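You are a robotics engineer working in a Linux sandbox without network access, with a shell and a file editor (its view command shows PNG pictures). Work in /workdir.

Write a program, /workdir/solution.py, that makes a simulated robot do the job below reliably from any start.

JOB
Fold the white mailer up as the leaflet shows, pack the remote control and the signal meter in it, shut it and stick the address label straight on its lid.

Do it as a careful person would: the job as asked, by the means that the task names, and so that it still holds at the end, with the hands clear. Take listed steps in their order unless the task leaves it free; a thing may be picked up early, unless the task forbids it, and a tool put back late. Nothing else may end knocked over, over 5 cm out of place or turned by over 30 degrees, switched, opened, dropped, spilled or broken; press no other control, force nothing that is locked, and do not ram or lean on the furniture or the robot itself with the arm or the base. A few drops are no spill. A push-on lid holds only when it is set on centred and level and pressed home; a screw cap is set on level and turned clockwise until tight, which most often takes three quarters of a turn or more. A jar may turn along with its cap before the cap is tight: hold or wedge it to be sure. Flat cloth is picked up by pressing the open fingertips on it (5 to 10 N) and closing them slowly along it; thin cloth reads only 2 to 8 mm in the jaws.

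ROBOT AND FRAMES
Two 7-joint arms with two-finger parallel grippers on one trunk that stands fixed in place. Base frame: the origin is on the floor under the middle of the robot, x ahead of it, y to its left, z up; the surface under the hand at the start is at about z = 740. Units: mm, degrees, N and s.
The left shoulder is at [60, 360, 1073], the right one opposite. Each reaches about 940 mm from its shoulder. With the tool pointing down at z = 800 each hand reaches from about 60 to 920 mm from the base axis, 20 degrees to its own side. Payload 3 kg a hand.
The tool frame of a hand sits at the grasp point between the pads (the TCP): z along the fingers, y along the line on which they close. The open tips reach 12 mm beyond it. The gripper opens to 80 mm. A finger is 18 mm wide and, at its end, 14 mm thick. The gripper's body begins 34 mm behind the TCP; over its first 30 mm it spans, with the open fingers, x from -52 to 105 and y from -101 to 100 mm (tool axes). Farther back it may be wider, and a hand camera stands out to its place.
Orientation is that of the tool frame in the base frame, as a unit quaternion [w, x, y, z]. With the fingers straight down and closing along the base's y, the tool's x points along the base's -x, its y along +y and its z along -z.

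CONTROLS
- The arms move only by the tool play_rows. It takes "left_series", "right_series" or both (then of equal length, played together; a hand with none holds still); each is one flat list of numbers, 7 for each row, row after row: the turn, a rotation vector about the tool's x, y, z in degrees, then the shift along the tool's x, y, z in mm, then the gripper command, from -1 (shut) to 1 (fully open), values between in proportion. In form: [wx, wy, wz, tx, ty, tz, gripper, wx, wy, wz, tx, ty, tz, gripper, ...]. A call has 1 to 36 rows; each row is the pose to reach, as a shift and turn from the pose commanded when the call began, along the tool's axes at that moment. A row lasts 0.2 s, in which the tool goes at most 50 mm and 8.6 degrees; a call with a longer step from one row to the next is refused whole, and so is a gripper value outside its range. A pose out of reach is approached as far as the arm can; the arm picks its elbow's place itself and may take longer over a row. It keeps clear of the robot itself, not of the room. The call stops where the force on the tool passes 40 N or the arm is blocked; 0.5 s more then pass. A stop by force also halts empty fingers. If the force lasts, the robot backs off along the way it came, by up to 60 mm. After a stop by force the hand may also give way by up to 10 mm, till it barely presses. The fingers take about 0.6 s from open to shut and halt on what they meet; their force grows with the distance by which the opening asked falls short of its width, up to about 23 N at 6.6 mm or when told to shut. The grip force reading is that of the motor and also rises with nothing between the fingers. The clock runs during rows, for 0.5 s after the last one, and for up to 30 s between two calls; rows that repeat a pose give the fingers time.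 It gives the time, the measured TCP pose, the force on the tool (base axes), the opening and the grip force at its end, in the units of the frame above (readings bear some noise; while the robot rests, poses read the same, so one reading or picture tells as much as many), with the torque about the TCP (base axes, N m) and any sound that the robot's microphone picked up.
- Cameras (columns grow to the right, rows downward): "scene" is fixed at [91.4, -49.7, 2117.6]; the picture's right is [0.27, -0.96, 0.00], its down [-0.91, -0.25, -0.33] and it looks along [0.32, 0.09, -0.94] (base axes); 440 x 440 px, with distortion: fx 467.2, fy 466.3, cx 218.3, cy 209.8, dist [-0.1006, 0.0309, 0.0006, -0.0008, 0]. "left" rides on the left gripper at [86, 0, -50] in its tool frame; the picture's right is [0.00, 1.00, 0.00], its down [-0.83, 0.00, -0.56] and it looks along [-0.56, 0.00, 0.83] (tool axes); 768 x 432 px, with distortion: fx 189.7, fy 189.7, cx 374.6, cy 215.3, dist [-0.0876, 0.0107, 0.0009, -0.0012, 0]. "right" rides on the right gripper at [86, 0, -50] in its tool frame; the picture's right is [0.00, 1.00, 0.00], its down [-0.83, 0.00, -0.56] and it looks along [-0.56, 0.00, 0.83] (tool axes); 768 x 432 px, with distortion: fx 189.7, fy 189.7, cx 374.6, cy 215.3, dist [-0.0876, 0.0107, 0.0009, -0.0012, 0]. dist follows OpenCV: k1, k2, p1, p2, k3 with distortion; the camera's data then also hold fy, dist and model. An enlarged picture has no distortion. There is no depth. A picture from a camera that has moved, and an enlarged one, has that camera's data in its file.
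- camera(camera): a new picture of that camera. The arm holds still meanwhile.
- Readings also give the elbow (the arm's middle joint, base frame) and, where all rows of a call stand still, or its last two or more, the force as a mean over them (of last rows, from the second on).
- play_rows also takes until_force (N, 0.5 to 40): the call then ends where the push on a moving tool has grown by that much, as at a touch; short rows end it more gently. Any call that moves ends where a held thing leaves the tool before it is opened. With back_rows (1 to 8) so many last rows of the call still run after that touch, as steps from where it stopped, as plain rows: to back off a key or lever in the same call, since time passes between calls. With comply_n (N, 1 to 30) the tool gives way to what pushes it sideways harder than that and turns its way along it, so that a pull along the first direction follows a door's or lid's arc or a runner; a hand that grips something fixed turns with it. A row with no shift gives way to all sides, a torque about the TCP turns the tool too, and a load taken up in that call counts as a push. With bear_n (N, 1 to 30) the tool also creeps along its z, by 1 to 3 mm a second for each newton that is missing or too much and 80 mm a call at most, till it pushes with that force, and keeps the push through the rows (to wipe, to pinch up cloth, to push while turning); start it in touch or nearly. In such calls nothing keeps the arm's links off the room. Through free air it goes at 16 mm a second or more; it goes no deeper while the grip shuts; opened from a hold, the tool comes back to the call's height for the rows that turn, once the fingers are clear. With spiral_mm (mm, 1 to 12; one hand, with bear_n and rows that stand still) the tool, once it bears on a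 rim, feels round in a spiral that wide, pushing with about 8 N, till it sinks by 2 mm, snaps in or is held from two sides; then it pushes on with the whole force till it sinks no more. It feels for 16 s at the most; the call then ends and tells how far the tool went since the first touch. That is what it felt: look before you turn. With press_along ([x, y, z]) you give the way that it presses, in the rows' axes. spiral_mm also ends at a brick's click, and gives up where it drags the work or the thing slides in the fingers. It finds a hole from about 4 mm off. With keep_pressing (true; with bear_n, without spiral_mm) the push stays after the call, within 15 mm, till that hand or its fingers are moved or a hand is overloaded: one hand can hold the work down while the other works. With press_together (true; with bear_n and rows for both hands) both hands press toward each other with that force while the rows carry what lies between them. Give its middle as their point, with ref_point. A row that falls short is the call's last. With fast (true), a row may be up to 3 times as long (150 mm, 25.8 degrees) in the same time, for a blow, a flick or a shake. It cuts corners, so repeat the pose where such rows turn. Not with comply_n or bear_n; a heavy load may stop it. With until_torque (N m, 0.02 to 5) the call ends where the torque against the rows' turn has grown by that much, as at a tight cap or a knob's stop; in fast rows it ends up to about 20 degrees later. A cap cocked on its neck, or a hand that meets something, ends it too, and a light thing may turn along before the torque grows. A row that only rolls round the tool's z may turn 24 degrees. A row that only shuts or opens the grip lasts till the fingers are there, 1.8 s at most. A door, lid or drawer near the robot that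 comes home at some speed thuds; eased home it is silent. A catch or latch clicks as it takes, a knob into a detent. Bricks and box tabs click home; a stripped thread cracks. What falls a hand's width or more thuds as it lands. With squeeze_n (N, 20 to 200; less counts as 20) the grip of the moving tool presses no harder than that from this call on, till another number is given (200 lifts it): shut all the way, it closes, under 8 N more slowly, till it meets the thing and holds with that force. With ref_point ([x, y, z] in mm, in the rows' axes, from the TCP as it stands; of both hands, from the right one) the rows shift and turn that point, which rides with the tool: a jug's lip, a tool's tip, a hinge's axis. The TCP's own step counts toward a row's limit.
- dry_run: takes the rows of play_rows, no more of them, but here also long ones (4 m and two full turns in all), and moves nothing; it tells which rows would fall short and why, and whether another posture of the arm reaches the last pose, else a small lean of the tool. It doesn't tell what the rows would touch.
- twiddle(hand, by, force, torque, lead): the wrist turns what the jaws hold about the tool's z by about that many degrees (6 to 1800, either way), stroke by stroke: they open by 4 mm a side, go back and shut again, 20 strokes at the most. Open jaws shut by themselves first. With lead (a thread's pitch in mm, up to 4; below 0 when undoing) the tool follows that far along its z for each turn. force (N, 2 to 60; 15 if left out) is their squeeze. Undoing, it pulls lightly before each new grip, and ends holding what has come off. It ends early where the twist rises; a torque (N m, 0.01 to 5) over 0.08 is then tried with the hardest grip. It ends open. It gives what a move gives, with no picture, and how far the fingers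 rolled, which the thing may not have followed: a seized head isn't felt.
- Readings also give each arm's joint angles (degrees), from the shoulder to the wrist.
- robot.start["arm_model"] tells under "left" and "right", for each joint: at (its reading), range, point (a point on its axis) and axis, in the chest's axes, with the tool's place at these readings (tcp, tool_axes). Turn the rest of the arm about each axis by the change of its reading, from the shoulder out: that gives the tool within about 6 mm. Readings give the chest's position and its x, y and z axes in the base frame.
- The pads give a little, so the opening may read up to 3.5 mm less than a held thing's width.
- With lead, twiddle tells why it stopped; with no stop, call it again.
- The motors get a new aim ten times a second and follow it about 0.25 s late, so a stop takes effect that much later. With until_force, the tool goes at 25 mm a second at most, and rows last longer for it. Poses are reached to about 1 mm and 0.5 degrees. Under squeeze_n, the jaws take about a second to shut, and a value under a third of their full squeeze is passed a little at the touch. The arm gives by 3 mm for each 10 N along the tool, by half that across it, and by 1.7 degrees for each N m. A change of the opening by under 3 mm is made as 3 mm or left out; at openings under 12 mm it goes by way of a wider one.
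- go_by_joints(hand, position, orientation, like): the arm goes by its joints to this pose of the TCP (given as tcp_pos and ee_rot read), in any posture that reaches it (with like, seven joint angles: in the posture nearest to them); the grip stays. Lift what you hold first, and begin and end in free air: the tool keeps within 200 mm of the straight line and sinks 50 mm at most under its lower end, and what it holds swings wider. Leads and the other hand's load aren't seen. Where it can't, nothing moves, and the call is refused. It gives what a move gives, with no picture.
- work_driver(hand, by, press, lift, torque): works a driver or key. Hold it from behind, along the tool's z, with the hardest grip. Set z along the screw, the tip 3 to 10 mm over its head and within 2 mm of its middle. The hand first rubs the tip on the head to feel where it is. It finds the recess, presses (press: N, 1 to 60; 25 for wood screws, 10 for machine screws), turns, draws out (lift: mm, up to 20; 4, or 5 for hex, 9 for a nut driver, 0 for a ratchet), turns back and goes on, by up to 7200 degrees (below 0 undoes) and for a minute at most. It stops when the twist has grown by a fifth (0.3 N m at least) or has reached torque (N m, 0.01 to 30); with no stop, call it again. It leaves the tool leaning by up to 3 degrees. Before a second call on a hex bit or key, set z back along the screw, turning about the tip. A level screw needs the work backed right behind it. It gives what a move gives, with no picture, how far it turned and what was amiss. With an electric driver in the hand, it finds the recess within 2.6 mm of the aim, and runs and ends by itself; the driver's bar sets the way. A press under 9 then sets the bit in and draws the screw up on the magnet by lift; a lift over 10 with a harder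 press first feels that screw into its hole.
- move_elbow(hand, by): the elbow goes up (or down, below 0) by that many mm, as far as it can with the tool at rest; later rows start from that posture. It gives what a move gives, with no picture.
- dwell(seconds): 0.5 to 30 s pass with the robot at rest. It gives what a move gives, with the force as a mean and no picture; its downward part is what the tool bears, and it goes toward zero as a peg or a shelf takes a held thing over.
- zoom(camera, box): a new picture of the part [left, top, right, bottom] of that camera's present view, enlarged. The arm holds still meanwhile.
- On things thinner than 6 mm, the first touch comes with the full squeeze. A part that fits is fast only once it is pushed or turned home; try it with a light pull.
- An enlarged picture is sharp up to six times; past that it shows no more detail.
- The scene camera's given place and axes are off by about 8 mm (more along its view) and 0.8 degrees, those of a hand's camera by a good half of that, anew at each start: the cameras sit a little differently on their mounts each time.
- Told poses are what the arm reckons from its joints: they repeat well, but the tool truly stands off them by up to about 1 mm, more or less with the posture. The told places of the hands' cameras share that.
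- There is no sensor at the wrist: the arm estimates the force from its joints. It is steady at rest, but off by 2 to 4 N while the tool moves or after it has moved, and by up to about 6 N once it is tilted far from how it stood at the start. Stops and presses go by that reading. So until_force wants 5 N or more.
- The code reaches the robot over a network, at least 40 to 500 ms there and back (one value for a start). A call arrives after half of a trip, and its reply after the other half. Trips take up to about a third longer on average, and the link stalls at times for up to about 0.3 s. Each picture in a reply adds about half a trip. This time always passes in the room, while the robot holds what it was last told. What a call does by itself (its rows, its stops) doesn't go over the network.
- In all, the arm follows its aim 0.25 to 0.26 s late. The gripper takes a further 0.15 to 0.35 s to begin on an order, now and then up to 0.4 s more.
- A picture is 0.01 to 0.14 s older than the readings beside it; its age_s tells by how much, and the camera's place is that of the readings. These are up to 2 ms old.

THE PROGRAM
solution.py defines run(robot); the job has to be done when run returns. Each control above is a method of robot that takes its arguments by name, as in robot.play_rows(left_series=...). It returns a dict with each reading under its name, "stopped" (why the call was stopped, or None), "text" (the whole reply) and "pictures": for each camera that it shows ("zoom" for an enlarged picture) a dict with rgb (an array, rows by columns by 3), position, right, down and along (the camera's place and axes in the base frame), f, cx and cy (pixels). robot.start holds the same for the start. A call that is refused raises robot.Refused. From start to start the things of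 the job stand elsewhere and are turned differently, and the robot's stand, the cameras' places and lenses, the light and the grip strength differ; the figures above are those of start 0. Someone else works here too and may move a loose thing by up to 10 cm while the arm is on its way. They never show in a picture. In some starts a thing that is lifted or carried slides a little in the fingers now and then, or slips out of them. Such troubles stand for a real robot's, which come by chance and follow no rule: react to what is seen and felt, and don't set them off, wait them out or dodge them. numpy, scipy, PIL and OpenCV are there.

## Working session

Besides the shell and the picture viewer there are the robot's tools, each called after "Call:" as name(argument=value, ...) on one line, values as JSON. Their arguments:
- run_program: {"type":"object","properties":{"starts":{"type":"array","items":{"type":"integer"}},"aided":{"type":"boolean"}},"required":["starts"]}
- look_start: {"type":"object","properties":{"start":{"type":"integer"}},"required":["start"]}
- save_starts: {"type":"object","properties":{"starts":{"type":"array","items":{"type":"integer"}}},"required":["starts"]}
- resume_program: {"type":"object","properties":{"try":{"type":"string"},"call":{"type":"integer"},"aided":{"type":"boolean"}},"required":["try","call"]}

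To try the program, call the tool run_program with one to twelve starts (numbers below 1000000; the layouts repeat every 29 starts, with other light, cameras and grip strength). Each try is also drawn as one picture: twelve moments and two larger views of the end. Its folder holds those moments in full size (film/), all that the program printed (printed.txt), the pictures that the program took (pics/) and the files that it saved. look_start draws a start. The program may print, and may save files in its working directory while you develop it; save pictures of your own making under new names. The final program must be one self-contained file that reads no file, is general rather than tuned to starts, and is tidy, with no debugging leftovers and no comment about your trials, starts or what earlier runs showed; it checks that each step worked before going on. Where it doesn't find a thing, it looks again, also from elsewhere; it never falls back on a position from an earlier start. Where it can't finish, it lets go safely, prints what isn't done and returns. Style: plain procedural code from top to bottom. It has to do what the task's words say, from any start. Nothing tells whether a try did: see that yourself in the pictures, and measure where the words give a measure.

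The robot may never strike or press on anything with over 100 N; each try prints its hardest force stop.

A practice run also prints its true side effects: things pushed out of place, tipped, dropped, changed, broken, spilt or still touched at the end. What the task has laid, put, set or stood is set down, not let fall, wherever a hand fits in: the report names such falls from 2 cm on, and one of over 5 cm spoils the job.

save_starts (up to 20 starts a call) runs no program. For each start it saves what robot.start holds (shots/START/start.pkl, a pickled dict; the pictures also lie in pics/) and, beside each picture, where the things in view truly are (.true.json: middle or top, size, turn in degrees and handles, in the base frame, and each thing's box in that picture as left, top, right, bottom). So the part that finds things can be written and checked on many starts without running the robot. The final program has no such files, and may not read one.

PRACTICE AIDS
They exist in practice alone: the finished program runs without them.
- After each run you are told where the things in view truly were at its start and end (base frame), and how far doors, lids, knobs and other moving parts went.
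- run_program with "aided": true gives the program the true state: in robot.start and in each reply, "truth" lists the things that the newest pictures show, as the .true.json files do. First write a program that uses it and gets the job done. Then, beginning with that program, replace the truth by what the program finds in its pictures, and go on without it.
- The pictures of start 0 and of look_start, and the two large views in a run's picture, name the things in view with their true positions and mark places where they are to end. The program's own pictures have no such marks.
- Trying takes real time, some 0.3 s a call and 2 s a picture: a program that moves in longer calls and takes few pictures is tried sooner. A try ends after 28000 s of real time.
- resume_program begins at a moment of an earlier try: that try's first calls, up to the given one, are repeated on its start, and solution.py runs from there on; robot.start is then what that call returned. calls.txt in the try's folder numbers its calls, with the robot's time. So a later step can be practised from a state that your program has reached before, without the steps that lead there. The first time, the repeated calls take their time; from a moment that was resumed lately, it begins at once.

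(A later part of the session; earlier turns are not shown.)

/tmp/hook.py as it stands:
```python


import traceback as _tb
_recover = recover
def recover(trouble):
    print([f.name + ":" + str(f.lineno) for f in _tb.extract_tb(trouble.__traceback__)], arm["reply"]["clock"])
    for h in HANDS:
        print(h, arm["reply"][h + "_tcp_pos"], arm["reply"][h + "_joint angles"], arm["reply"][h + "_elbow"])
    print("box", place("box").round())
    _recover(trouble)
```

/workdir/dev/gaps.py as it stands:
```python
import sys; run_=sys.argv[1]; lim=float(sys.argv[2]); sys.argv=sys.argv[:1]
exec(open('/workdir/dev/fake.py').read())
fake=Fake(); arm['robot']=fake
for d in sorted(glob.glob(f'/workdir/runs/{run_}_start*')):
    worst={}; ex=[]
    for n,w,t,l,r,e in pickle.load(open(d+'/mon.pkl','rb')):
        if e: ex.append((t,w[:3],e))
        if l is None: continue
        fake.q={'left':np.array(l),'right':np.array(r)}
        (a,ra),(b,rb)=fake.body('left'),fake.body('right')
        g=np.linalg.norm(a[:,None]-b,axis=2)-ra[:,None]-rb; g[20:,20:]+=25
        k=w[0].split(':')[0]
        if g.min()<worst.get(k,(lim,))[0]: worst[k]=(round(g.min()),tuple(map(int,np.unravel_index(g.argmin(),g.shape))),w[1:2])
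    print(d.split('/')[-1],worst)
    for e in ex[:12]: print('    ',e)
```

Call:
run_program(starts=[199,200,204,211,214,216,218,225])

```text
start 199: the program ran to its end; ended at 1139 s after 583 calls; force stops 0; side effects: none; picture: runs/140_start199/film.png
truly, at the start (base frame, mm): white mailer middle [383.0, 166.0, 741.0], turned -126.0 degrees; remote control middle [384.0, 361.0, 748.0], turned -180.0 degrees; white mailer inside top [386.0, 164.0, 743.0], turned -126.0 degrees; signal meter middle [460.0, 480.0, 748.0], turned -10.0 degrees; address label middle [614.0, -254.0, 815.0], turned -119.0 degrees; white mailer right lid wing middle [451.0, -13.0, 741.0], turned to 0.0 degrees (shut 90.0, open 0.0); white mailer lid middle [513.0, 73.0, 741.0], turned to -0.0 degrees (shut 90.0, open 0.0); white mailer left inner wall middle [494.0, 321.0, 741.0], turned to -0.0 degrees (shut 90.0, open 0.0); white mailer tuck flap middle [575.0, 28.0, 741.0], turned to -0.0 degrees (shut 90.0, open 0.0); white mailer right back ear middle [380.0, 27.0, 741.0], turned to 0.0 degrees (shut 90.0, open 0.0); white mailer left front ear middle [386.0, 306.0, 741.0], turned to -0.0 degrees (shut 90.0, open 0.0); white mailer left wall top middle [476.0, 295.0, 741.0], turned to -0.0 degrees (shut 90.0, open 0.0); white mailer back wall middle [449.0, 119.0, 741.0], turned to -0.0 degrees (shut 90.0, open 0.0); white mailer left outer wall middle [456.0, 268.0, 741.0], turned to -0.0 degrees (shut 90.0, open 0.0); white mailer left lid wing middle [575.0, 158.0, 741.0], turned to 0.0 degrees (shut 90.0, open 0.0); white mailer right outer wall middle [310.0, 65.0, 741.0], turned to -0.0 degrees (shut 90.0, open 0.0)
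truly, at the end (base frame, mm): signal meter middle [446.0, 24.0, 767.0], turned 0.0 degrees; address label middle [471.0, 24.0, 800.0], turned 0.0 degrees; white mailer lid middle [448.0, 24.0, 798.0], turned to 91.5 degrees (shut 90.0, open 0.0); white mailer back wall middle [447.0, 74.0, 771.0], turned to 91.2 degrees (shut 90.0, open 0.0); white mailer right wall top middle [540.0, 24.0, 800.0], turned to 92.5 degrees (shut 90.0, open 0.0); white mailer front wall middle [448.0, -28.0, 771.0], turned to 89.3 degrees (shut 90.0, open 0.0); white mailer tuck flap middle [448.0, -25.0, 770.0], turned to 88.1 degrees (shut 90.0, open 0.0); white mailer right back ear middle [540.0, 52.0, 769.0], turned to 89.5 degrees (shut 90.0, open 0.0); white mailer right lid wing middle [532.0, 25.0, 777.0], turned to 89.8 degrees (shut 90.0, open 0.0); white mailer right inner wall middle [536.0, 24.0, 772.0], turned to 86.8 degrees (shut 90.0, open 0.0); white mailer right outer wall middle [544.0, 24.0, 771.0], turned to 89.5 degrees (shut 90.0, open 0.0); white mailer left wall top middle [355.0, 23.0, 800.0], turned to 93.9 degrees (shut 90.0, open 0.0); white mailer left front ear middle [355.0, -6.0, 770.0], turned to 89.4 degrees (shut 90.0, open 0.0); white mailer left lid wing middle [363.0, 25.0, 777.0], turned to 89.9 degrees (shut 90.0, open 0.0); white mailer left inner wall middle [359.0, 23.0, 771.0], turned to 85.4 degrees (shut 90.0, open 0.0); white mailer left outer wall middle [352.0, 23.0, 771.0], turned to 89.6 degrees (shut 90.0, open 0.0)
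truly, parts that move: white mailer right lid wing turns from 90 (shut) to 0 (open) degrees: 0 at the start, 0 to 151.9 on the way, 89.8 at the end; white mailer lid turns from 90 (shut) to 0 (open) degrees: -0 at the start, -140 to 91.5 on the way, 91.5 at the end; white mailer left inner wall turns from 90 (shut) to 0 (open) degrees: -0 at the start, -0 to 110.5 on the way, 85.4 at the end; white mailer tuck flap turns from 90 (shut) to 0 (open) degrees: -0 at the start, -0 to 113.3 on the way, 88.1 at the end; white mailer right back ear turns from 90 (shut) to 0 (open) degrees: 0 at the start, -43.5 to 147.8 on the way, 89.5 at the end; white mailer left front ear turns from 90 (shut) to 0 (open) degrees: -0 at the start, -32.7 to 144 on the way, 89.4 at the end; white mailer left wall top turns from 90 (shut) to 0 (open) degrees: -0 at the start, -0.4 to 98.3 on the way, 93.9 at the end; white mailer back wall turns from 90 (shut) to 0 (open) degrees: -0 at the start, -0 to 150.6 on the way, 91.2 at the end
Trouble: the meter slipped out of the fingers
The mailer is folded, packed, shut and labelled.

start 200: the program ran to its end; ended at 1330 s after 674 calls; force stops 1, the hardest at 40 N; side effects: none; picture: runs/140_start200/film.png
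truly, at the start (base frame, mm): white mailer middle [448.0, 74.0, 741.0], turned 135.0 degrees; remote control middle [331.0, 466.0, 748.0], turned -35.0 degrees; white mailer inside top [445.0, 72.0, 743.0], turned 135.0 degrees; signal meter middle [471.0, 260.0, 748.0], turned -35.0 degrees; address label middle [602.0, -282.0, 815.0], turned -87.0 degrees; white mailer left inner wall middle [582.0, -60.0, 741.0], turned to -0.0 degrees (shut 90.0, open 0.0); white mailer left wall top middle [560.0, -38.0, 741.0], turned to -0.0 degrees (shut 90.0, open 0.0); white mailer left back ear middle [473.0, -63.0, 741.0], turned to 0.0 degrees (shut 90.0, open 0.0); white mailer left outer wall middle [536.0, -14.0, 741.0], turned to -0.0 degrees (shut 90.0, open 0.0); white mailer left lid wing middle [409.0, -114.0, 741.0], turned to 0.0 degrees (shut 90.0, open 0.0); label feeder middle [643.0, -279.0, 777.0], turned -87.0 degrees; white mailer left front ear middle [585.0, 49.0, 741.0], turned to -0.0 degrees (shut 90.0, open 0.0); white mailer right front ear middle [423.0, 212.0, 741.0], turned to -0.0 degrees (shut 90.0, open 0.0); white mailer back wall middle [390.0, 17.0, 741.0], turned to -0.0 degrees (shut 90.0, open 0.0); white mailer right inner wall middle [314.0, 209.0, 741.0], turned to -0.0 degrees (shut 90.0, open 0.0); white mailer right wall top middle [336.0, 187.0, 741.0], turned to -0.0 degrees (shut 90.0, open 0.0)
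truly, at the end (base frame, mm): remote control middle [437.0, 25.0, 751.0], turned 0.0 degrees; signal meter middle [431.0, 24.0, 767.0], turned -1.0 degrees; address label middle [454.0, 18.0, 800.0], turned -1.0 degrees; white mailer lid middle [432.0, 20.0, 798.0], turned to 91.5 degrees (shut 90.0, open 0.0); white mailer back wall middle [432.0, 70.0, 771.0], turned to 91.1 degrees (shut 90.0, open 0.0); white mailer front wall middle [431.0, -33.0, 771.0], turned to 89.3 degrees (shut 90.0, open 0.0); white mailer right wall top middle [524.0, 18.0, 800.0], turned to 93.9 degrees (shut 90.0, open 0.0); white mailer tuck flap middle [431.0, -30.0, 770.0], turned to 88.1 degrees (shut 90.0, open 0.0); white mailer right front ear middle [524.0, -11.0, 770.0], turned to 89.4 degrees (shut 90.0, open 0.0); white mailer right back ear middle [525.0, 47.0, 769.0], turned to 89.5 degrees (shut 90.0, open 0.0); white mailer right lid wing middle [516.0, 20.0, 777.0], turned to 90.6 degrees (shut 90.0, open 0.0); white mailer right inner wall middle [521.0, 19.0, 771.0], turned to 85.4 degrees (shut 90.0, open 0.0); white mailer left wall top middle [339.0, 20.0, 800.0], turned to 93.5 degrees (shut 90.0, open 0.0); white mailer right outer wall middle [528.0, 18.0, 771.0], turned to 89.6 degrees (shut 90.0, open 0.0); white mailer left front ear middle [339.0, -9.0, 770.0], turned to 89.4 degrees (shut 90.0, open 0.0); white mailer left lid wing middle [347.0, 21.0, 777.0], turned to 89.3 degrees (shut 90.0, open 0.0)
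truly, parts that move: white mailer left inner wall turns from 90 (shut) to 0 (open) degrees: -0 at the start, -0 to 110 on the way, 85.7 at the end; white mailer left wall top turns from 90 (shut) to 0 (open) degrees: -0 at the start, -0.4 to 98.3 on the way, 93.5 at the end; white mailer left back ear turns from 90 (shut) to 0 (open) degrees: 0 at the start, -49.4 to 147.7 on the way, 89.5 at the end; white mailer left outer wall turns from 90 (shut) to 0 (open) degrees: -0 at the start, -0 to 90.5 on the way, 89.6 at the end; white mailer left lid wing turns from 90 (shut) to 0 (open) degrees: 0 at the start, 0 to 151.2 on the way, 89.3 at the end; white mailer left front ear turns from 90 (shut) to 0 (open) degrees: -0 at the start, -34 to 143.9 on the way, 89.4 at the end; white mailer right front ear turns from 90 (shut) to 0 (open) degrees: -0 at the start, -34 to 144.1 on the way, 89.4 at the end; white mailer back wall turns from 90 (shut) to 0 (open) degrees: -0 at the start, -0 to 152.8 on the way, 91.1 at the end
Trouble: a flap slipped off the finger
Trouble: a flap slipped off the finger
Trouble: a move was stopped: stopped in row 2 (left hand): the arm was blocked (arm near the robot's body); the commanded pose is now the measured one
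The mailer is folded, packed, shut and labelled.

start 204: the program ran to its end; ended at 1295 s after 574 calls; force stops 1, the hardest at 40 N; side effects: none; picture: runs/140_start204/film.png
truly, at the start (base frame, mm): white mailer middle [376.0, -50.0, 741.0], turned -88.0 degrees; remote control middle [443.0, 286.0, 748.0], turned -112.0 degrees; white mailer inside top [380.0, -50.0, 743.0], turned -88.0 degrees; signal meter middle [667.0, 296.0, 748.0], turned -174.0 degrees; address label middle [560.0, -399.0, 815.0], turned -82.0 degrees; label feeder middle [601.0, -393.0, 777.0], turned -82.0 degrees; white mailer right lid wing middle [540.0, -151.0, 741.0], turned to 0.0 degrees (shut 90.0, open 0.0); white mailer left inner wall middle [371.0, 141.0, 741.0], turned to -0.0 degrees (shut 90.0, open 0.0); white mailer right back ear middle [459.0, -162.0, 741.0], turned to 0.0 degrees (shut 90.0, open 0.0); white mailer left wall top middle [372.0, 109.0, 741.0], turned to -0.0 degrees (shut 90.0, open 0.0); white mailer left back ear middle [453.0, 67.0, 741.0], turned to 0.0 degrees (shut 90.0, open 0.0); white mailer right inner wall middle [381.0, -240.0, 741.0], turned to -0.0 degrees (shut 90.0, open 0.0); white mailer left lid wing middle [534.0, 61.0, 741.0], turned to 0.0 degrees (shut 90.0, open 0.0); white mailer right wall top middle [380.0, -208.0, 741.0], turned to -0.0 degrees (shut 90.0, open 0.0); white mailer left outer wall middle [373.0, 76.0, 741.0], turned to -0.0 degrees (shut 90.0, open 0.0); white mailer right outer wall middle [380.0, -175.0, 741.0], turned to -0.0 degrees (shut 90.0, open 0.0)
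truly, at the end (base frame, mm): signal meter middle [451.0, -1.0, 767.0], turned 0.0 degrees; address label middle [468.0, -2.0, 800.0], turned 0.0 degrees; white mailer lid middle [447.0, -2.0, 798.0], turned to 91.5 degrees (shut 90.0, open 0.0); white mailer back wall middle [447.0, 49.0, 771.0], turned to 91.1 degrees (shut 90.0, open 0.0); white mailer right wall top middle [539.0, -2.0, 800.0], turned to 92.4 degrees (shut 90.0, open 0.0); white mailer front wall middle [447.0, -54.0, 771.0], turned to 89.3 degrees (shut 90.0, open 0.0); white mailer tuck flap middle [447.0, -51.0, 770.0], turned to 88.1 degrees (shut 90.0, open 0.0); white mailer right lid wing middle [531.0, -1.0, 777.0], turned to 89.9 degrees (shut 90.0, open 0.0); white mailer right inner wall middle [536.0, -2.0, 772.0], turned to 86.9 degrees (shut 90.0, open 0.0); white mailer right outer wall middle [543.0, -2.0, 771.0], turned to 89.5 degrees (shut 90.0, open 0.0); white mailer left wall top middle [354.0, -3.0, 800.0], turned to 93.7 degrees (shut 90.0, open 0.0); white mailer left front ear middle [354.0, -32.0, 770.0], turned to 89.4 degrees (shut 90.0, open 0.0); white mailer left lid wing middle [362.0, -1.0, 777.0], turned to 89.6 degrees (shut 90.0, open 0.0); white mailer left inner wall middle [358.0, -3.0, 771.0], turned to 85.6 degrees (shut 90.0, open 0.0); white mailer left outer wall middle [351.0, -3.0, 771.0], turned to 89.5 degrees (shut 90.0, open 0.0); leaflet middle [790.0, -65.0, 873.0], turned -85.0 degrees
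truly, parts that move: white mailer right lid wing turns from 90 (shut) to 0 (open) degrees: 0 at the start, 0 to 151.8 on the way, 89.9 at the end; white mailer left inner wall turns from 90 (shut) to 0 (open) degrees: -0 at the start, -0 to 109.8 on the way, 85.6 at the end; white mailer right back ear turns from 90 (shut) to 0 (open) degrees: 0 at the start, -44.7 to 147.9 on the way, 89.5 at the end; white mailer left wall top turns from 90 (shut) to 0 (open) degrees: -0 at the start, -0.4 to 98.3 on the way, 93.7 at the end; white mailer left back ear turns from 90 (shut) to 0 (open) degrees: 0 at the start, -44.7 to 148 on the way, 89.5 at the end; white mailer right inner wall turns from 90 (shut) to 0 (open) degrees: -0 at the start, -0 to 111.5 on the way, 86.9 at the end; white mailer left lid wing turns from 90 (shut) to 0 (open) degrees: 0 at the start, 0 to 151.6 on the way, 89.6 at the end; white mailer right wall top turns from 90 (shut) to 0 (open) degrees: -0 at the start, -0.4 to 93.7 on the way, 92.4 at the end
Trouble: a move was stopped: stopped in row 2 (left hand): the force on the tool passed its limit at 40 N (the readings are from after the stop); the commanded pose is now the measured one
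The mailer is folded, packed, shut and labelled.

start 211: the program ran to its end; ended at 1342 s after 652 calls; force stops 3, the hardest at 49 N; side effects: none; picture: runs/140_start211/film.png
truly, at the start (base frame, mm): white mailer middle [366.0, -142.0, 741.0], turned -89.0 degrees; remote control middle [603.0, 197.0, 748.0], turned 171.0 degrees; white mailer inside top [370.0, -142.0, 743.0], turned -89.0 degrees; signal meter middle [340.0, 211.0, 748.0], turned -119.0 degrees; address label middle [622.0, -359.0, 815.0], turned -86.0 degrees; label feeder middle [663.0, -356.0, 777.0], turned -86.0 degrees; leaflet middle [824.0, -17.0, 873.0], turned -90.0 degrees; white mailer right lid wing middle [528.0, -245.0, 741.0], turned to 0.0 degrees (shut 90.0, open 0.0); white mailer left lid wing middle [524.0, -33.0, 741.0], turned to 0.0 degrees (shut 90.0, open 0.0); white mailer right back ear middle [447.0, -255.0, 741.0], turned to 0.0 degrees (shut 90.0, open 0.0); white mailer tuck flap middle [602.0, -137.0, 741.0], turned to -0.0 degrees (shut 90.0, open 0.0); white mailer lid middle [526.0, -139.0, 741.0], turned to -0.0 degrees (shut 90.0, open 0.0); white mailer left back ear middle [443.0, -25.0, 741.0], turned to 0.0 degrees (shut 90.0, open 0.0); white mailer back wall middle [447.0, -140.0, 741.0], turned to -0.0 degrees (shut 90.0, open 0.0); white mailer right wall top middle [369.0, -300.0, 741.0], turned to -0.0 degrees (shut 90.0, open 0.0); white mailer right inner wall middle [369.0, -332.0, 741.0], turned to -0.0 degrees (shut 90.0, open 0.0)
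truly, at the end (base frame, mm): signal meter middle [447.0, 7.0, 767.0], turned -2.0 degrees; address label middle [469.0, 1.0, 800.0], turned 0.0 degrees; white mailer lid middle [447.0, 2.0, 798.0], turned to 91.5 degrees (shut 90.0, open 0.0); white mailer back wall middle [447.0, 53.0, 771.0], turned to 91.1 degrees (shut 90.0, open 0.0); white mailer front wall middle [447.0, -50.0, 771.0], turned to 89.3 degrees (shut 90.0, open 0.0); white mailer right wall top middle [539.0, 2.0, 800.0], turned to 91.7 degrees (shut 90.0, open 0.0); white mailer tuck flap middle [447.0, -47.0, 770.0], turned to 88.1 degrees (shut 90.0, open 0.0); white mailer right lid wing middle [531.0, 3.0, 777.0], turned to 90.2 degrees (shut 90.0, open 0.0); white mailer right inner wall middle [536.0, 2.0, 772.0], turned to 87.6 degrees (shut 90.0, open 0.0); white mailer left wall top middle [354.0, 2.0, 800.0], turned to 92.8 degrees (shut 90.0, open 0.0); white mailer right outer wall middle [543.0, 2.0, 771.0], turned to 89.5 degrees (shut 90.0, open 0.0); white mailer left front ear middle [354.0, -27.0, 770.0], turned to 89.4 degrees (shut 90.0, open 0.0); white mailer left lid wing middle [362.0, 3.0, 777.0], turned to 89.5 degrees (shut 90.0, open 0.0); white mailer left inner wall middle [358.0, 2.0, 772.0], turned to 86.5 degrees (shut 90.0, open 0.0); white mailer left outer wall middle [351.0, 2.0, 771.0], turned to 89.5 degrees (shut 90.0, open 0.0); label feeder middle [663.0, -356.0, 777.0], turned -86.0 degrees
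truly, parts that move: white mailer right lid wing turns from 90 (shut) to 0 (open) degrees: 0 at the start, 0 to 153 on the way, 90.2 at the end; white mailer left lid wing turns from 90 (shut) to 0 (open) degrees: 0 at the start, 0 to 151.4 on the way, 89.5 at the end; white mailer right back ear turns from 90 (shut) to 0 (open) degrees: 0 at the start, -40.5 to 148.1 on the way, 89.5 at the end; white mailer tuck flap turns from 90 (shut) to 0 (open) degrees: -0 at the start, -0 to 114.5 on the way, 88.1 at the end; white mailer lid turns from 90 (shut) to 0 (open) degrees: -0 at the start, -140 to 91.5 on the way, 91.5 at the end; white mailer left back ear turns from 90 (shut) to 0 (open) degrees: 0 at the start, -40.5 to 148.1 on the way, 89.5 at the end; white mailer back wall turns from 90 (shut) to 0 (open) degrees: -0 at the start, -0 to 149.8 on the way, 91.1 at the end; white mailer right wall top turns from 90 (shut) to 0 (open) degrees: -0 at the start, -0.4 to 92 on the way, 91.7 at the end
Trouble: a flap slipped off the finger
Trouble: a move was stopped: stopped in row 2 (right hand): the force on the tool passed its limit at 40 N (the readings are from after the stop); the commanded pose is now the measured one
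The mailer is folded, packed, shut and labelled.

start 214: the program ran to its end; ended at 1211 s after 604 calls; force stops 0; side effects: none; picture: runs/140_start214/film.png
truly, at the start (base frame, mm): white mailer middle [553.0, 176.0, 741.0], turned -114.0 degrees; remote control middle [771.0, 423.0, 748.0], turned 70.0 degrees; white mailer inside top [557.0, 174.0, 743.0], turned -114.0 degrees; signal meter middle [563.0, 462.0, 748.0], turned -13.0 degrees; address label middle [700.0, -87.0, 815.0], turned -122.0 degrees; white mailer right inner wall middle [476.0, 2.0, 741.0], turned to -0.0 degrees (shut 90.0, open 0.0); white mailer right wall top middle [489.0, 31.0, 741.0], turned to -0.0 degrees (shut 90.0, open 0.0); white mailer right outer wall middle [502.0, 61.0, 741.0], turned to -0.0 degrees (shut 90.0, open 0.0); white mailer right back ear middle [579.0, 39.0, 741.0], turned to 0.0 degrees (shut 90.0, open 0.0); white mailer left front ear middle [527.0, 313.0, 741.0], turned to -0.0 degrees (shut 90.0, open 0.0); white mailer right front ear middle [434.0, 103.0, 741.0], turned to -0.0 degrees (shut 90.0, open 0.0); white mailer right lid wing middle [657.0, 14.0, 741.0], turned to 0.0 degrees (shut 90.0, open 0.0); white mailer front wall middle [479.0, 209.0, 741.0], turned to 0.0 degrees (shut 90.0, open 0.0); white mailer left wall top middle [617.0, 321.0, 741.0], turned to -0.0 degrees (shut 90.0, open 0.0); white mailer left outer wall middle [604.0, 291.0, 741.0], turned to -0.0 degrees (shut 90.0, open 0.0); white mailer left inner wall middle [630.0, 350.0, 741.0], turned to -0.0 degrees (shut 90.0, open 0.0)
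truly, at the end (base frame, mm): white mailer middle [519.0, 159.0, 741.0], turned 0.0 degrees; white mailer inside top [519.0, 163.0, 743.0], turned 0.0 degrees; signal meter middle [519.0, 164.0, 767.0], turned -1.0 degrees; address label middle [541.0, 159.0, 800.0], turned 0.0 degrees; white mailer lid middle [519.0, 159.0, 798.0], turned to 91.5 degrees (shut 90.0, open 0.0); white mailer back wall middle [519.0, 210.0, 771.0], turned to 91.1 degrees (shut 90.0, open 0.0); white mailer right wall top middle [612.0, 160.0, 800.0], turned to 90.6 degrees (shut 90.0, open 0.0); white mailer front wall middle [519.0, 107.0, 771.0], turned to 89.3 degrees (shut 90.0, open 0.0); white mailer tuck flap middle [519.0, 110.0, 770.0], turned to 88.1 degrees (shut 90.0, open 0.0); white mailer right lid wing middle [604.0, 161.0, 777.0], turned to 89.0 degrees (shut 90.0, open 0.0); white mailer right inner wall middle [608.0, 160.0, 772.0], turned to 88.7 degrees (shut 90.0, open 0.0); white mailer right outer wall middle [615.0, 160.0, 771.0], turned to 89.5 degrees (shut 90.0, open 0.0); white mailer left wall top middle [426.0, 158.0, 800.0], turned to 93.9 degrees (shut 90.0, open 0.0); white mailer left lid wing middle [434.0, 160.0, 777.0], turned to 89.0 degrees (shut 90.0, open 0.0); white mailer left front ear middle [427.0, 129.0, 770.0], turned to 89.4 degrees (shut 90.0, open 0.0); white mailer left inner wall middle [430.0, 158.0, 771.0], turned to 85.4 degrees (shut 90.0, open 0.0)
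truly, parts that move: white mailer right inner wall turns from 90 (shut) to 0 (open) degrees: -0 at the start, -0 to 119.5 on the way, 88.7 at the end; white mailer right wall top turns from 90 (shut) to 0 (open) degrees: -0 at the start, -0.4 to 90.9 on the way, 90.6 at the end; white mailer right outer wall turns from 90 (shut) to 0 (open) degrees: -0 at the start, -0 to 90.5 on the way, 89.5 at the end; white mailer right back ear turns from 90 (shut) to 0 (open) degrees: 0 at the start, -32.2 to 148.3 on the way, 89.5 at the end; white mailer left front ear turns from 90 (shut) to 0 (open) degrees: -0 at the start, -27.8 to 144.5 on the way, 89.4 at the end; white mailer right front ear turns from 90 (shut) to 0 (open) degrees: -0 at the start, -27.8 to 144.5 on the way, 89.4 at the end; white mailer right lid wing turns from 90 (shut) to 0 (open) degrees: 0 at the start, 0 to 150.3 on the way, 89 at the end; white mailer front wall turns from 90 (shut) to 0 (open) degrees: 0 at the start, 0 to 148.5 on the way, 89.3 at the end
Trouble: the side wall did not roll over the ears
The mailer is folded, packed, shut and labelled.

start 216: the program ran to its end; ended at 1382 s after 655 calls; force stops 0; side effects: none; picture: runs/140_start216/film.png
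truly, at the start (base frame, mm): white mailer middle [557.0, 57.0, 741.0], turned 117.0 degrees; remote control middle [345.0, 275.0, 748.0], turned -38.0 degrees; white mailer inside top [553.0, 56.0, 743.0], turned 117.0 degrees; signal meter middle [477.0, 367.0, 748.0], turned 39.0 degrees; address label middle [378.0, -200.0, 815.0], turned -105.0 degrees; white mailer left inner wall middle [643.0, -113.0, 741.0], turned to -0.0 degrees (shut 90.0, open 0.0); white mailer left wall top middle [628.0, -84.0, 741.0], turned to -0.0 degrees (shut 90.0, open 0.0); white mailer left outer wall middle [613.0, -55.0, 741.0], turned to -0.0 degrees (shut 90.0, open 0.0); white mailer left front ear middle [680.0, -9.0, 741.0], turned to -0.0 degrees (shut 90.0, open 0.0); leaflet middle [827.0, 69.0, 873.0], turned -89.0 degrees; white mailer left back ear middle [538.0, -81.0, 741.0], turned to 0.0 degrees (shut 90.0, open 0.0); white mailer right front ear middle [576.0, 196.0, 741.0], turned to -0.0 degrees (shut 90.0, open 0.0); white mailer right inner wall middle [471.0, 227.0, 741.0], turned to -0.0 degrees (shut 90.0, open 0.0); white mailer right wall top middle [485.0, 199.0, 741.0], turned to -0.0 degrees (shut 90.0, open 0.0); white mailer left lid wing middle [461.0, -110.0, 741.0], turned to 0.0 degrees (shut 90.0, open 0.0); label feeder middle [417.0, -210.0, 777.0], turned -105.0 degrees
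truly, at the end (base frame, mm): white mailer inside top [455.0, 248.0, 743.0], turned -180.0 degrees; signal meter middle [456.0, 245.0, 767.0], turned 2.0 degrees; address label middle [434.0, 252.0, 800.0], turned -180.0 degrees; white mailer lid middle [455.0, 251.0, 798.0], turned to 91.5 degrees (shut 90.0, open 0.0); white mailer back wall middle [455.0, 201.0, 771.0], turned to 91.2 degrees (shut 90.0, open 0.0); white mailer front wall middle [455.0, 304.0, 771.0], turned to 89.3 degrees (shut 90.0, open 0.0); white mailer left wall top middle [548.0, 252.0, 800.0], turned to 93.9 degrees (shut 90.0, open 0.0); white mailer tuck flap middle [455.0, 301.0, 770.0], turned to 88.1 degrees (shut 90.0, open 0.0); white mailer left lid wing middle [540.0, 251.0, 777.0], turned to 89.5 degrees (shut 90.0, open 0.0); white mailer left inner wall middle [544.0, 252.0, 771.0], turned to 85.4 degrees (shut 90.0, open 0.0); white mailer right wall top middle [362.0, 252.0, 801.0], turned to 89.5 degrees (shut 90.0, open 0.0); white mailer left outer wall middle [551.0, 252.0, 771.0], turned to 89.6 degrees (shut 90.0, open 0.0); white mailer right back ear middle [362.0, 223.0, 769.0], turned to 89.5 degrees (shut 90.0, open 0.0); white mailer right lid wing middle [371.0, 251.0, 777.0], turned to 90.0 degrees (shut 90.0, open 0.0); white mailer right inner wall middle [366.0, 252.0, 772.0], turned to 89.8 degrees (shut 90.0, open 0.0); white mailer right outer wall middle [359.0, 252.0, 771.0], turned to 89.5 degrees (shut 90.0, open 0.0)
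truly, parts that move: white mailer left inner wall turns from 90 (shut) to 0 (open) degrees: -0 at the start, -0 to 109 on the way, 85.4 at the end; white mailer left wall top turns from 90 (shut) to 0 (open) degrees: -0 at the start, -0.4 to 98.4 on the way, 93.9 at the end; white mailer left outer wall turns from 90 (shut) to 0 (open) degrees: -0 at the start, -0.8 to 90.4 on the way, 89.6 at the end; white mailer left front ear turns from 90 (shut) to 0 (open) degrees: -0 at the start, -30.1 to 144.4 on the way, 89.4 at the end; white mailer left back ear turns from 90 (shut) to 0 (open) degrees: 0 at the start, -35.7 to 147.7 on the way, 89.5 at the end; white mailer right front ear turns from 90 (shut) to 0 (open) degrees: -0 at the start, -30.1 to 143.6 on the way, 89.4 at the end; white mailer right inner wall turns from 90 (shut) to 0 (open) degrees: -0 at the start, -0 to 123.2 on the way, 89.8 at the end; white mailer right wall top turns from 90 (shut) to 0 (open) degrees: -0 at the start, -0.4 to 89.7 on the way, 89.5 at the end
The mailer is folded, packed, shut and labelled.

start 218: the program ran to its end; ended at 1232 s after 613 calls; force stops 0; side effects: none; picture: runs/140_start218/film.png
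truly, at the start (base frame, mm): white mailer middle [451.0, 2.0, 741.0], turned 169.0 degrees; remote control middle [366.0, 236.0, 748.0], turned 131.0 degrees; white mailer inside top [451.0, -2.0, 743.0], turned 169.0 degrees; signal meter middle [552.0, 160.0, 748.0], turned -10.0 degrees; address label middle [441.0, -396.0, 815.0], turned -114.0 degrees; white mailer left lid wing middle [526.0, -175.0, 741.0], turned to 0.0 degrees (shut 90.0, open 0.0); white mailer lid middle [422.0, -156.0, 741.0], turned to -0.0 degrees (shut 90.0, open 0.0); white mailer left back ear middle [550.0, -97.0, 741.0], turned to 0.0 degrees (shut 90.0, open 0.0); white mailer tuck flap middle [408.0, -230.0, 741.0], turned to -0.0 degrees (shut 90.0, open 0.0); white mailer back wall middle [436.0, -78.0, 741.0], turned to -0.0 degrees (shut 90.0, open 0.0); white mailer left outer wall middle [575.0, -21.0, 741.0], turned to -0.0 degrees (shut 90.0, open 0.0); white mailer left wall top middle [607.0, -27.0, 741.0], turned to -0.0 degrees (shut 90.0, open 0.0); white mailer right lid wing middle [318.0, -136.0, 741.0], turned to 0.0 degrees (shut 90.0, open 0.0); white mailer left inner wall middle [638.0, -33.0, 741.0], turned to -0.0 degrees (shut 90.0, open 0.0); label feeder middle [479.0, -413.0, 777.0], turned -114.0 degrees; white mailer right back ear middle [324.0, -55.0, 741.0], turned to 0.0 degrees (shut 90.0, open 0.0)
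truly, at the end (base frame, mm): signal meter middle [456.0, 46.0, 767.0], turned -179.0 degrees; address label middle [423.0, 51.0, 800.0], turned 179.0 degrees; white mailer lid middle [445.0, 51.0, 798.0], turned to 91.5 degrees (shut 90.0, open 0.0); white mailer back wall middle [444.0, 0.0, 771.0], turned to 91.2 degrees (shut 90.0, open 0.0); white mailer left wall top middle [537.0, 50.0, 800.0], turned to 93.7 degrees (shut 90.0, open 0.0); white mailer front wall middle [445.0, 103.0, 771.0], turned to 89.3 degrees (shut 90.0, open 0.0); white mailer tuck flap middle [445.0, 100.0, 770.0], turned to 88.1 degrees (shut 90.0, open 0.0); white mailer left lid wing middle [529.0, 49.0, 777.0], turned to 90.0 degrees (shut 90.0, open 0.0); white mailer left inner wall middle [534.0, 50.0, 771.0], turned to 85.5 degrees (shut 90.0, open 0.0); white mailer left outer wall middle [541.0, 50.0, 771.0], turned to 89.5 degrees (shut 90.0, open 0.0); white mailer right wall top middle [352.0, 52.0, 800.0], turned to 91.2 degrees (shut 90.0, open 0.0); white mailer right lid wing middle [360.0, 51.0, 777.0], turned to 89.1 degrees (shut 90.0, open 0.0); white mailer right inner wall middle [356.0, 52.0, 772.0], turned to 88.1 degrees (shut 90.0, open 0.0); white mailer right outer wall middle [349.0, 52.0, 771.0], turned to 89.5 degrees (shut 90.0, open 0.0); label feeder middle [479.0, -413.0, 777.0], turned -114.0 degrees; leaflet middle [834.0, 34.0, 873.0], turned -84.0 degrees
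truly, parts that move: white mailer left lid wing turns from 90 (shut) to 0 (open) degrees: 0 at the start, 0 to 152.5 on the way, 90 at the end; white mailer lid turns from 90 (shut) to 0 (open) degrees: -0 at the start, -140 to 91.5 on the way, 91.5 at the end; white mailer left back ear turns from 90 (shut) to 0 (open) degrees: 0 at the start, -36.8 to 147.8 on the way, 89.5 at the end; white mailer tuck flap turns from 90 (shut) to 0 (open) degrees: -0 at the start, -0 to 114.7 on the way, 88.1 at the end; white mailer back wall turns from 90 (shut) to 0 (open) degrees: -0 at the start, -0 to 149 on the way, 91.2 at the end; white mailer left outer wall turns from 90 (shut) to 0 (open) degrees: -0 at the start, -0 to 90.4 on the way, 89.5 at the end; white mailer left wall top turns from 90 (shut) to 0 (open) degrees: -0 at the start, -0.4 to 98.3 on the way, 93.7 at the end; white mailer right lid wing turns from 90 (shut) to 0 (open) degrees: 0 at the start, 0 to 151 on the way, 89.1 at the end
Trouble: the meter was not between the fingers
The mailer is folded, packed, shut and labelled.

start 225: the program ran to its end; ended at 1149 s after 555 calls; force stops 0; side effects: none; picture: runs/140_start225/film.png
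truly, at the start (base frame, mm): white mailer middle [451.0, -65.0, 741.0], turned -82.0 degrees; remote control middle [557.0, 352.0, 748.0], turned -95.0 degrees; white mailer inside top [455.0, -64.0, 743.0], turned -82.0 degrees; signal meter middle [555.0, 186.0, 748.0], turned -90.0 degrees; address label middle [482.0, -362.0, 815.0], turned -114.0 degrees; white mailer right lid wing middle [625.0, -148.0, 741.0], turned to 0.0 degrees (shut 90.0, open 0.0); white mailer right back ear middle [545.0, -168.0, 741.0], turned to 0.0 degrees (shut 90.0, open 0.0); leaflet middle [816.0, -57.0, 873.0], turned -95.0 degrees; label feeder middle [519.0, -379.0, 777.0], turned -114.0 degrees; white mailer right inner wall middle [477.0, -253.0, 741.0], turned to 0.0 degrees (shut 90.0, open 0.0); white mailer right wall top middle [472.0, -222.0, 741.0], turned to 0.0 degrees (shut 90.0, open 0.0); white mailer right outer wall middle [468.0, -189.0, 741.0], turned to -0.0 degrees (shut 90.0, open 0.0); white mailer lid middle [610.0, -43.0, 741.0], turned to -0.0 degrees (shut 90.0, open 0.0); white mailer back wall middle [532.0, -54.0, 741.0], turned to -0.0 degrees (shut 90.0, open 0.0); white mailer tuck flap middle [685.0, -33.0, 741.0], turned to -0.0 degrees (shut 90.0, open 0.0); white mailer left lid wing middle [596.0, 62.0, 741.0], turned to 0.0 degrees (shut 90.0, open 0.0)
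truly, at the end (base frame, mm): signal meter middle [449.0, 13.0, 767.0], turned 1.0 degrees; address label middle [470.0, 13.0, 800.0], turned 0.0 degrees; white mailer lid middle [447.0, 14.0, 798.0], turned to 91.5 degrees (shut 90.0, open 0.0); white mailer back wall middle [448.0, 64.0, 771.0], turned to 91.1 degrees (shut 90.0, open 0.0); white mailer front wall middle [447.0, -39.0, 771.0], turned to 89.3 degrees (shut 90.0, open 0.0); white mailer right wall top middle [540.0, 13.0, 800.0], turned to 92.3 degrees (shut 90.0, open 0.0); white mailer tuck flap middle [447.0, -36.0, 770.0], turned to 88.1 degrees (shut 90.0, open 0.0); white mailer right lid wing middle [532.0, 14.0, 777.0], turned to 89.7 degrees (shut 90.0, open 0.0); white mailer right inner wall middle [536.0, 13.0, 772.0], turned to 87.0 degrees (shut 90.0, open 0.0); white mailer left wall top middle [354.0, 14.0, 800.0], turned to 93.3 degrees (shut 90.0, open 0.0); white mailer right outer wall middle [543.0, 13.0, 771.0], turned to 89.5 degrees (shut 90.0, open 0.0); white mailer left front ear middle [354.0, -15.0, 770.0], turned to 89.4 degrees (shut 90.0, open 0.0); white mailer left lid wing middle [363.0, 15.0, 777.0], turned to 90.3 degrees (shut 90.0, open 0.0); white mailer left inner wall middle [358.0, 14.0, 771.0], turned to 86.0 degrees (shut 90.0, open 0.0); white mailer left outer wall middle [351.0, 14.0, 771.0], turned to 89.5 degrees (shut 90.0, open 0.0); label feeder middle [519.0, -379.0, 777.0], turned -114.0 degrees
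truly, parts that move: white mailer right lid wing turns from 90 (shut) to 0 (open) degrees: 0 at the start, 0 to 152 on the way, 89.7 at the end; white mailer right back ear turns from 90 (shut) to 0 (open) degrees: 0 at the start, -44.9 to 148.1 on the way, 89.5 at the end; white mailer right inner wall turns from 90 (shut) to 0 (open) degrees: 0 at the start, 0 to 112.1 on the way, 87 at the end; white mailer right wall top turns from 90 (shut) to 0 (open) degrees: 0 at the start, -0.4 to 92.6 on the way, 92.3 at the end; white mailer right outer wall turns from 90 (shut) to 0 (open) degrees: -0 at the start, -0.2 to 90.5 on the way, 89.5 at the end; white mailer lid turns from 90 (shut) to 0 (open) degrees: -0 at the start, -140 to 91.5 on the way, 91.5 at the end; white mailer back wall turns from 90 (shut) to 0 (open) degrees: -0 at the start, -0 to 151 on the way, 91.1 at the end; white mailer tuck flap turns from 90 (shut) to 0 (open) degrees: -0 at the start, -0 to 114.1 on the way, 88.1 at the end
The mailer is folded, packed, shut and labelled.
```

```bash
cd /workdir && python mk.py final && cp solution.py /tmp/final_140.py; python dev/gaps.py 140 15 | cut -c1-420
```

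```text
Traceback (most recent call last):
  File "/workdir/dev/gaps.py", line 6, in <module>
    for n,w,t,l,r,e in pickle.load(open(d+'/mon.pkl','rb')):
                                   ~~~~^^^^^^^^^^^^^^^^^^^
FileNotFoundError: [Errno 2] No such file or directory: '/workdir/runs/140_start199/mon.pkl'
```

```bash
cd /workdir && cp /tmp/hook.py dev/hook.py && cat /tmp/final_140.py dev/hook.py dev/monitor.py > solution.py; tail -5 solution.py
```

```text
            return f
    try:
        _run(Watch())
    finally:
        _pk.dump(_log, open("mon.pkl", "wb"))
```

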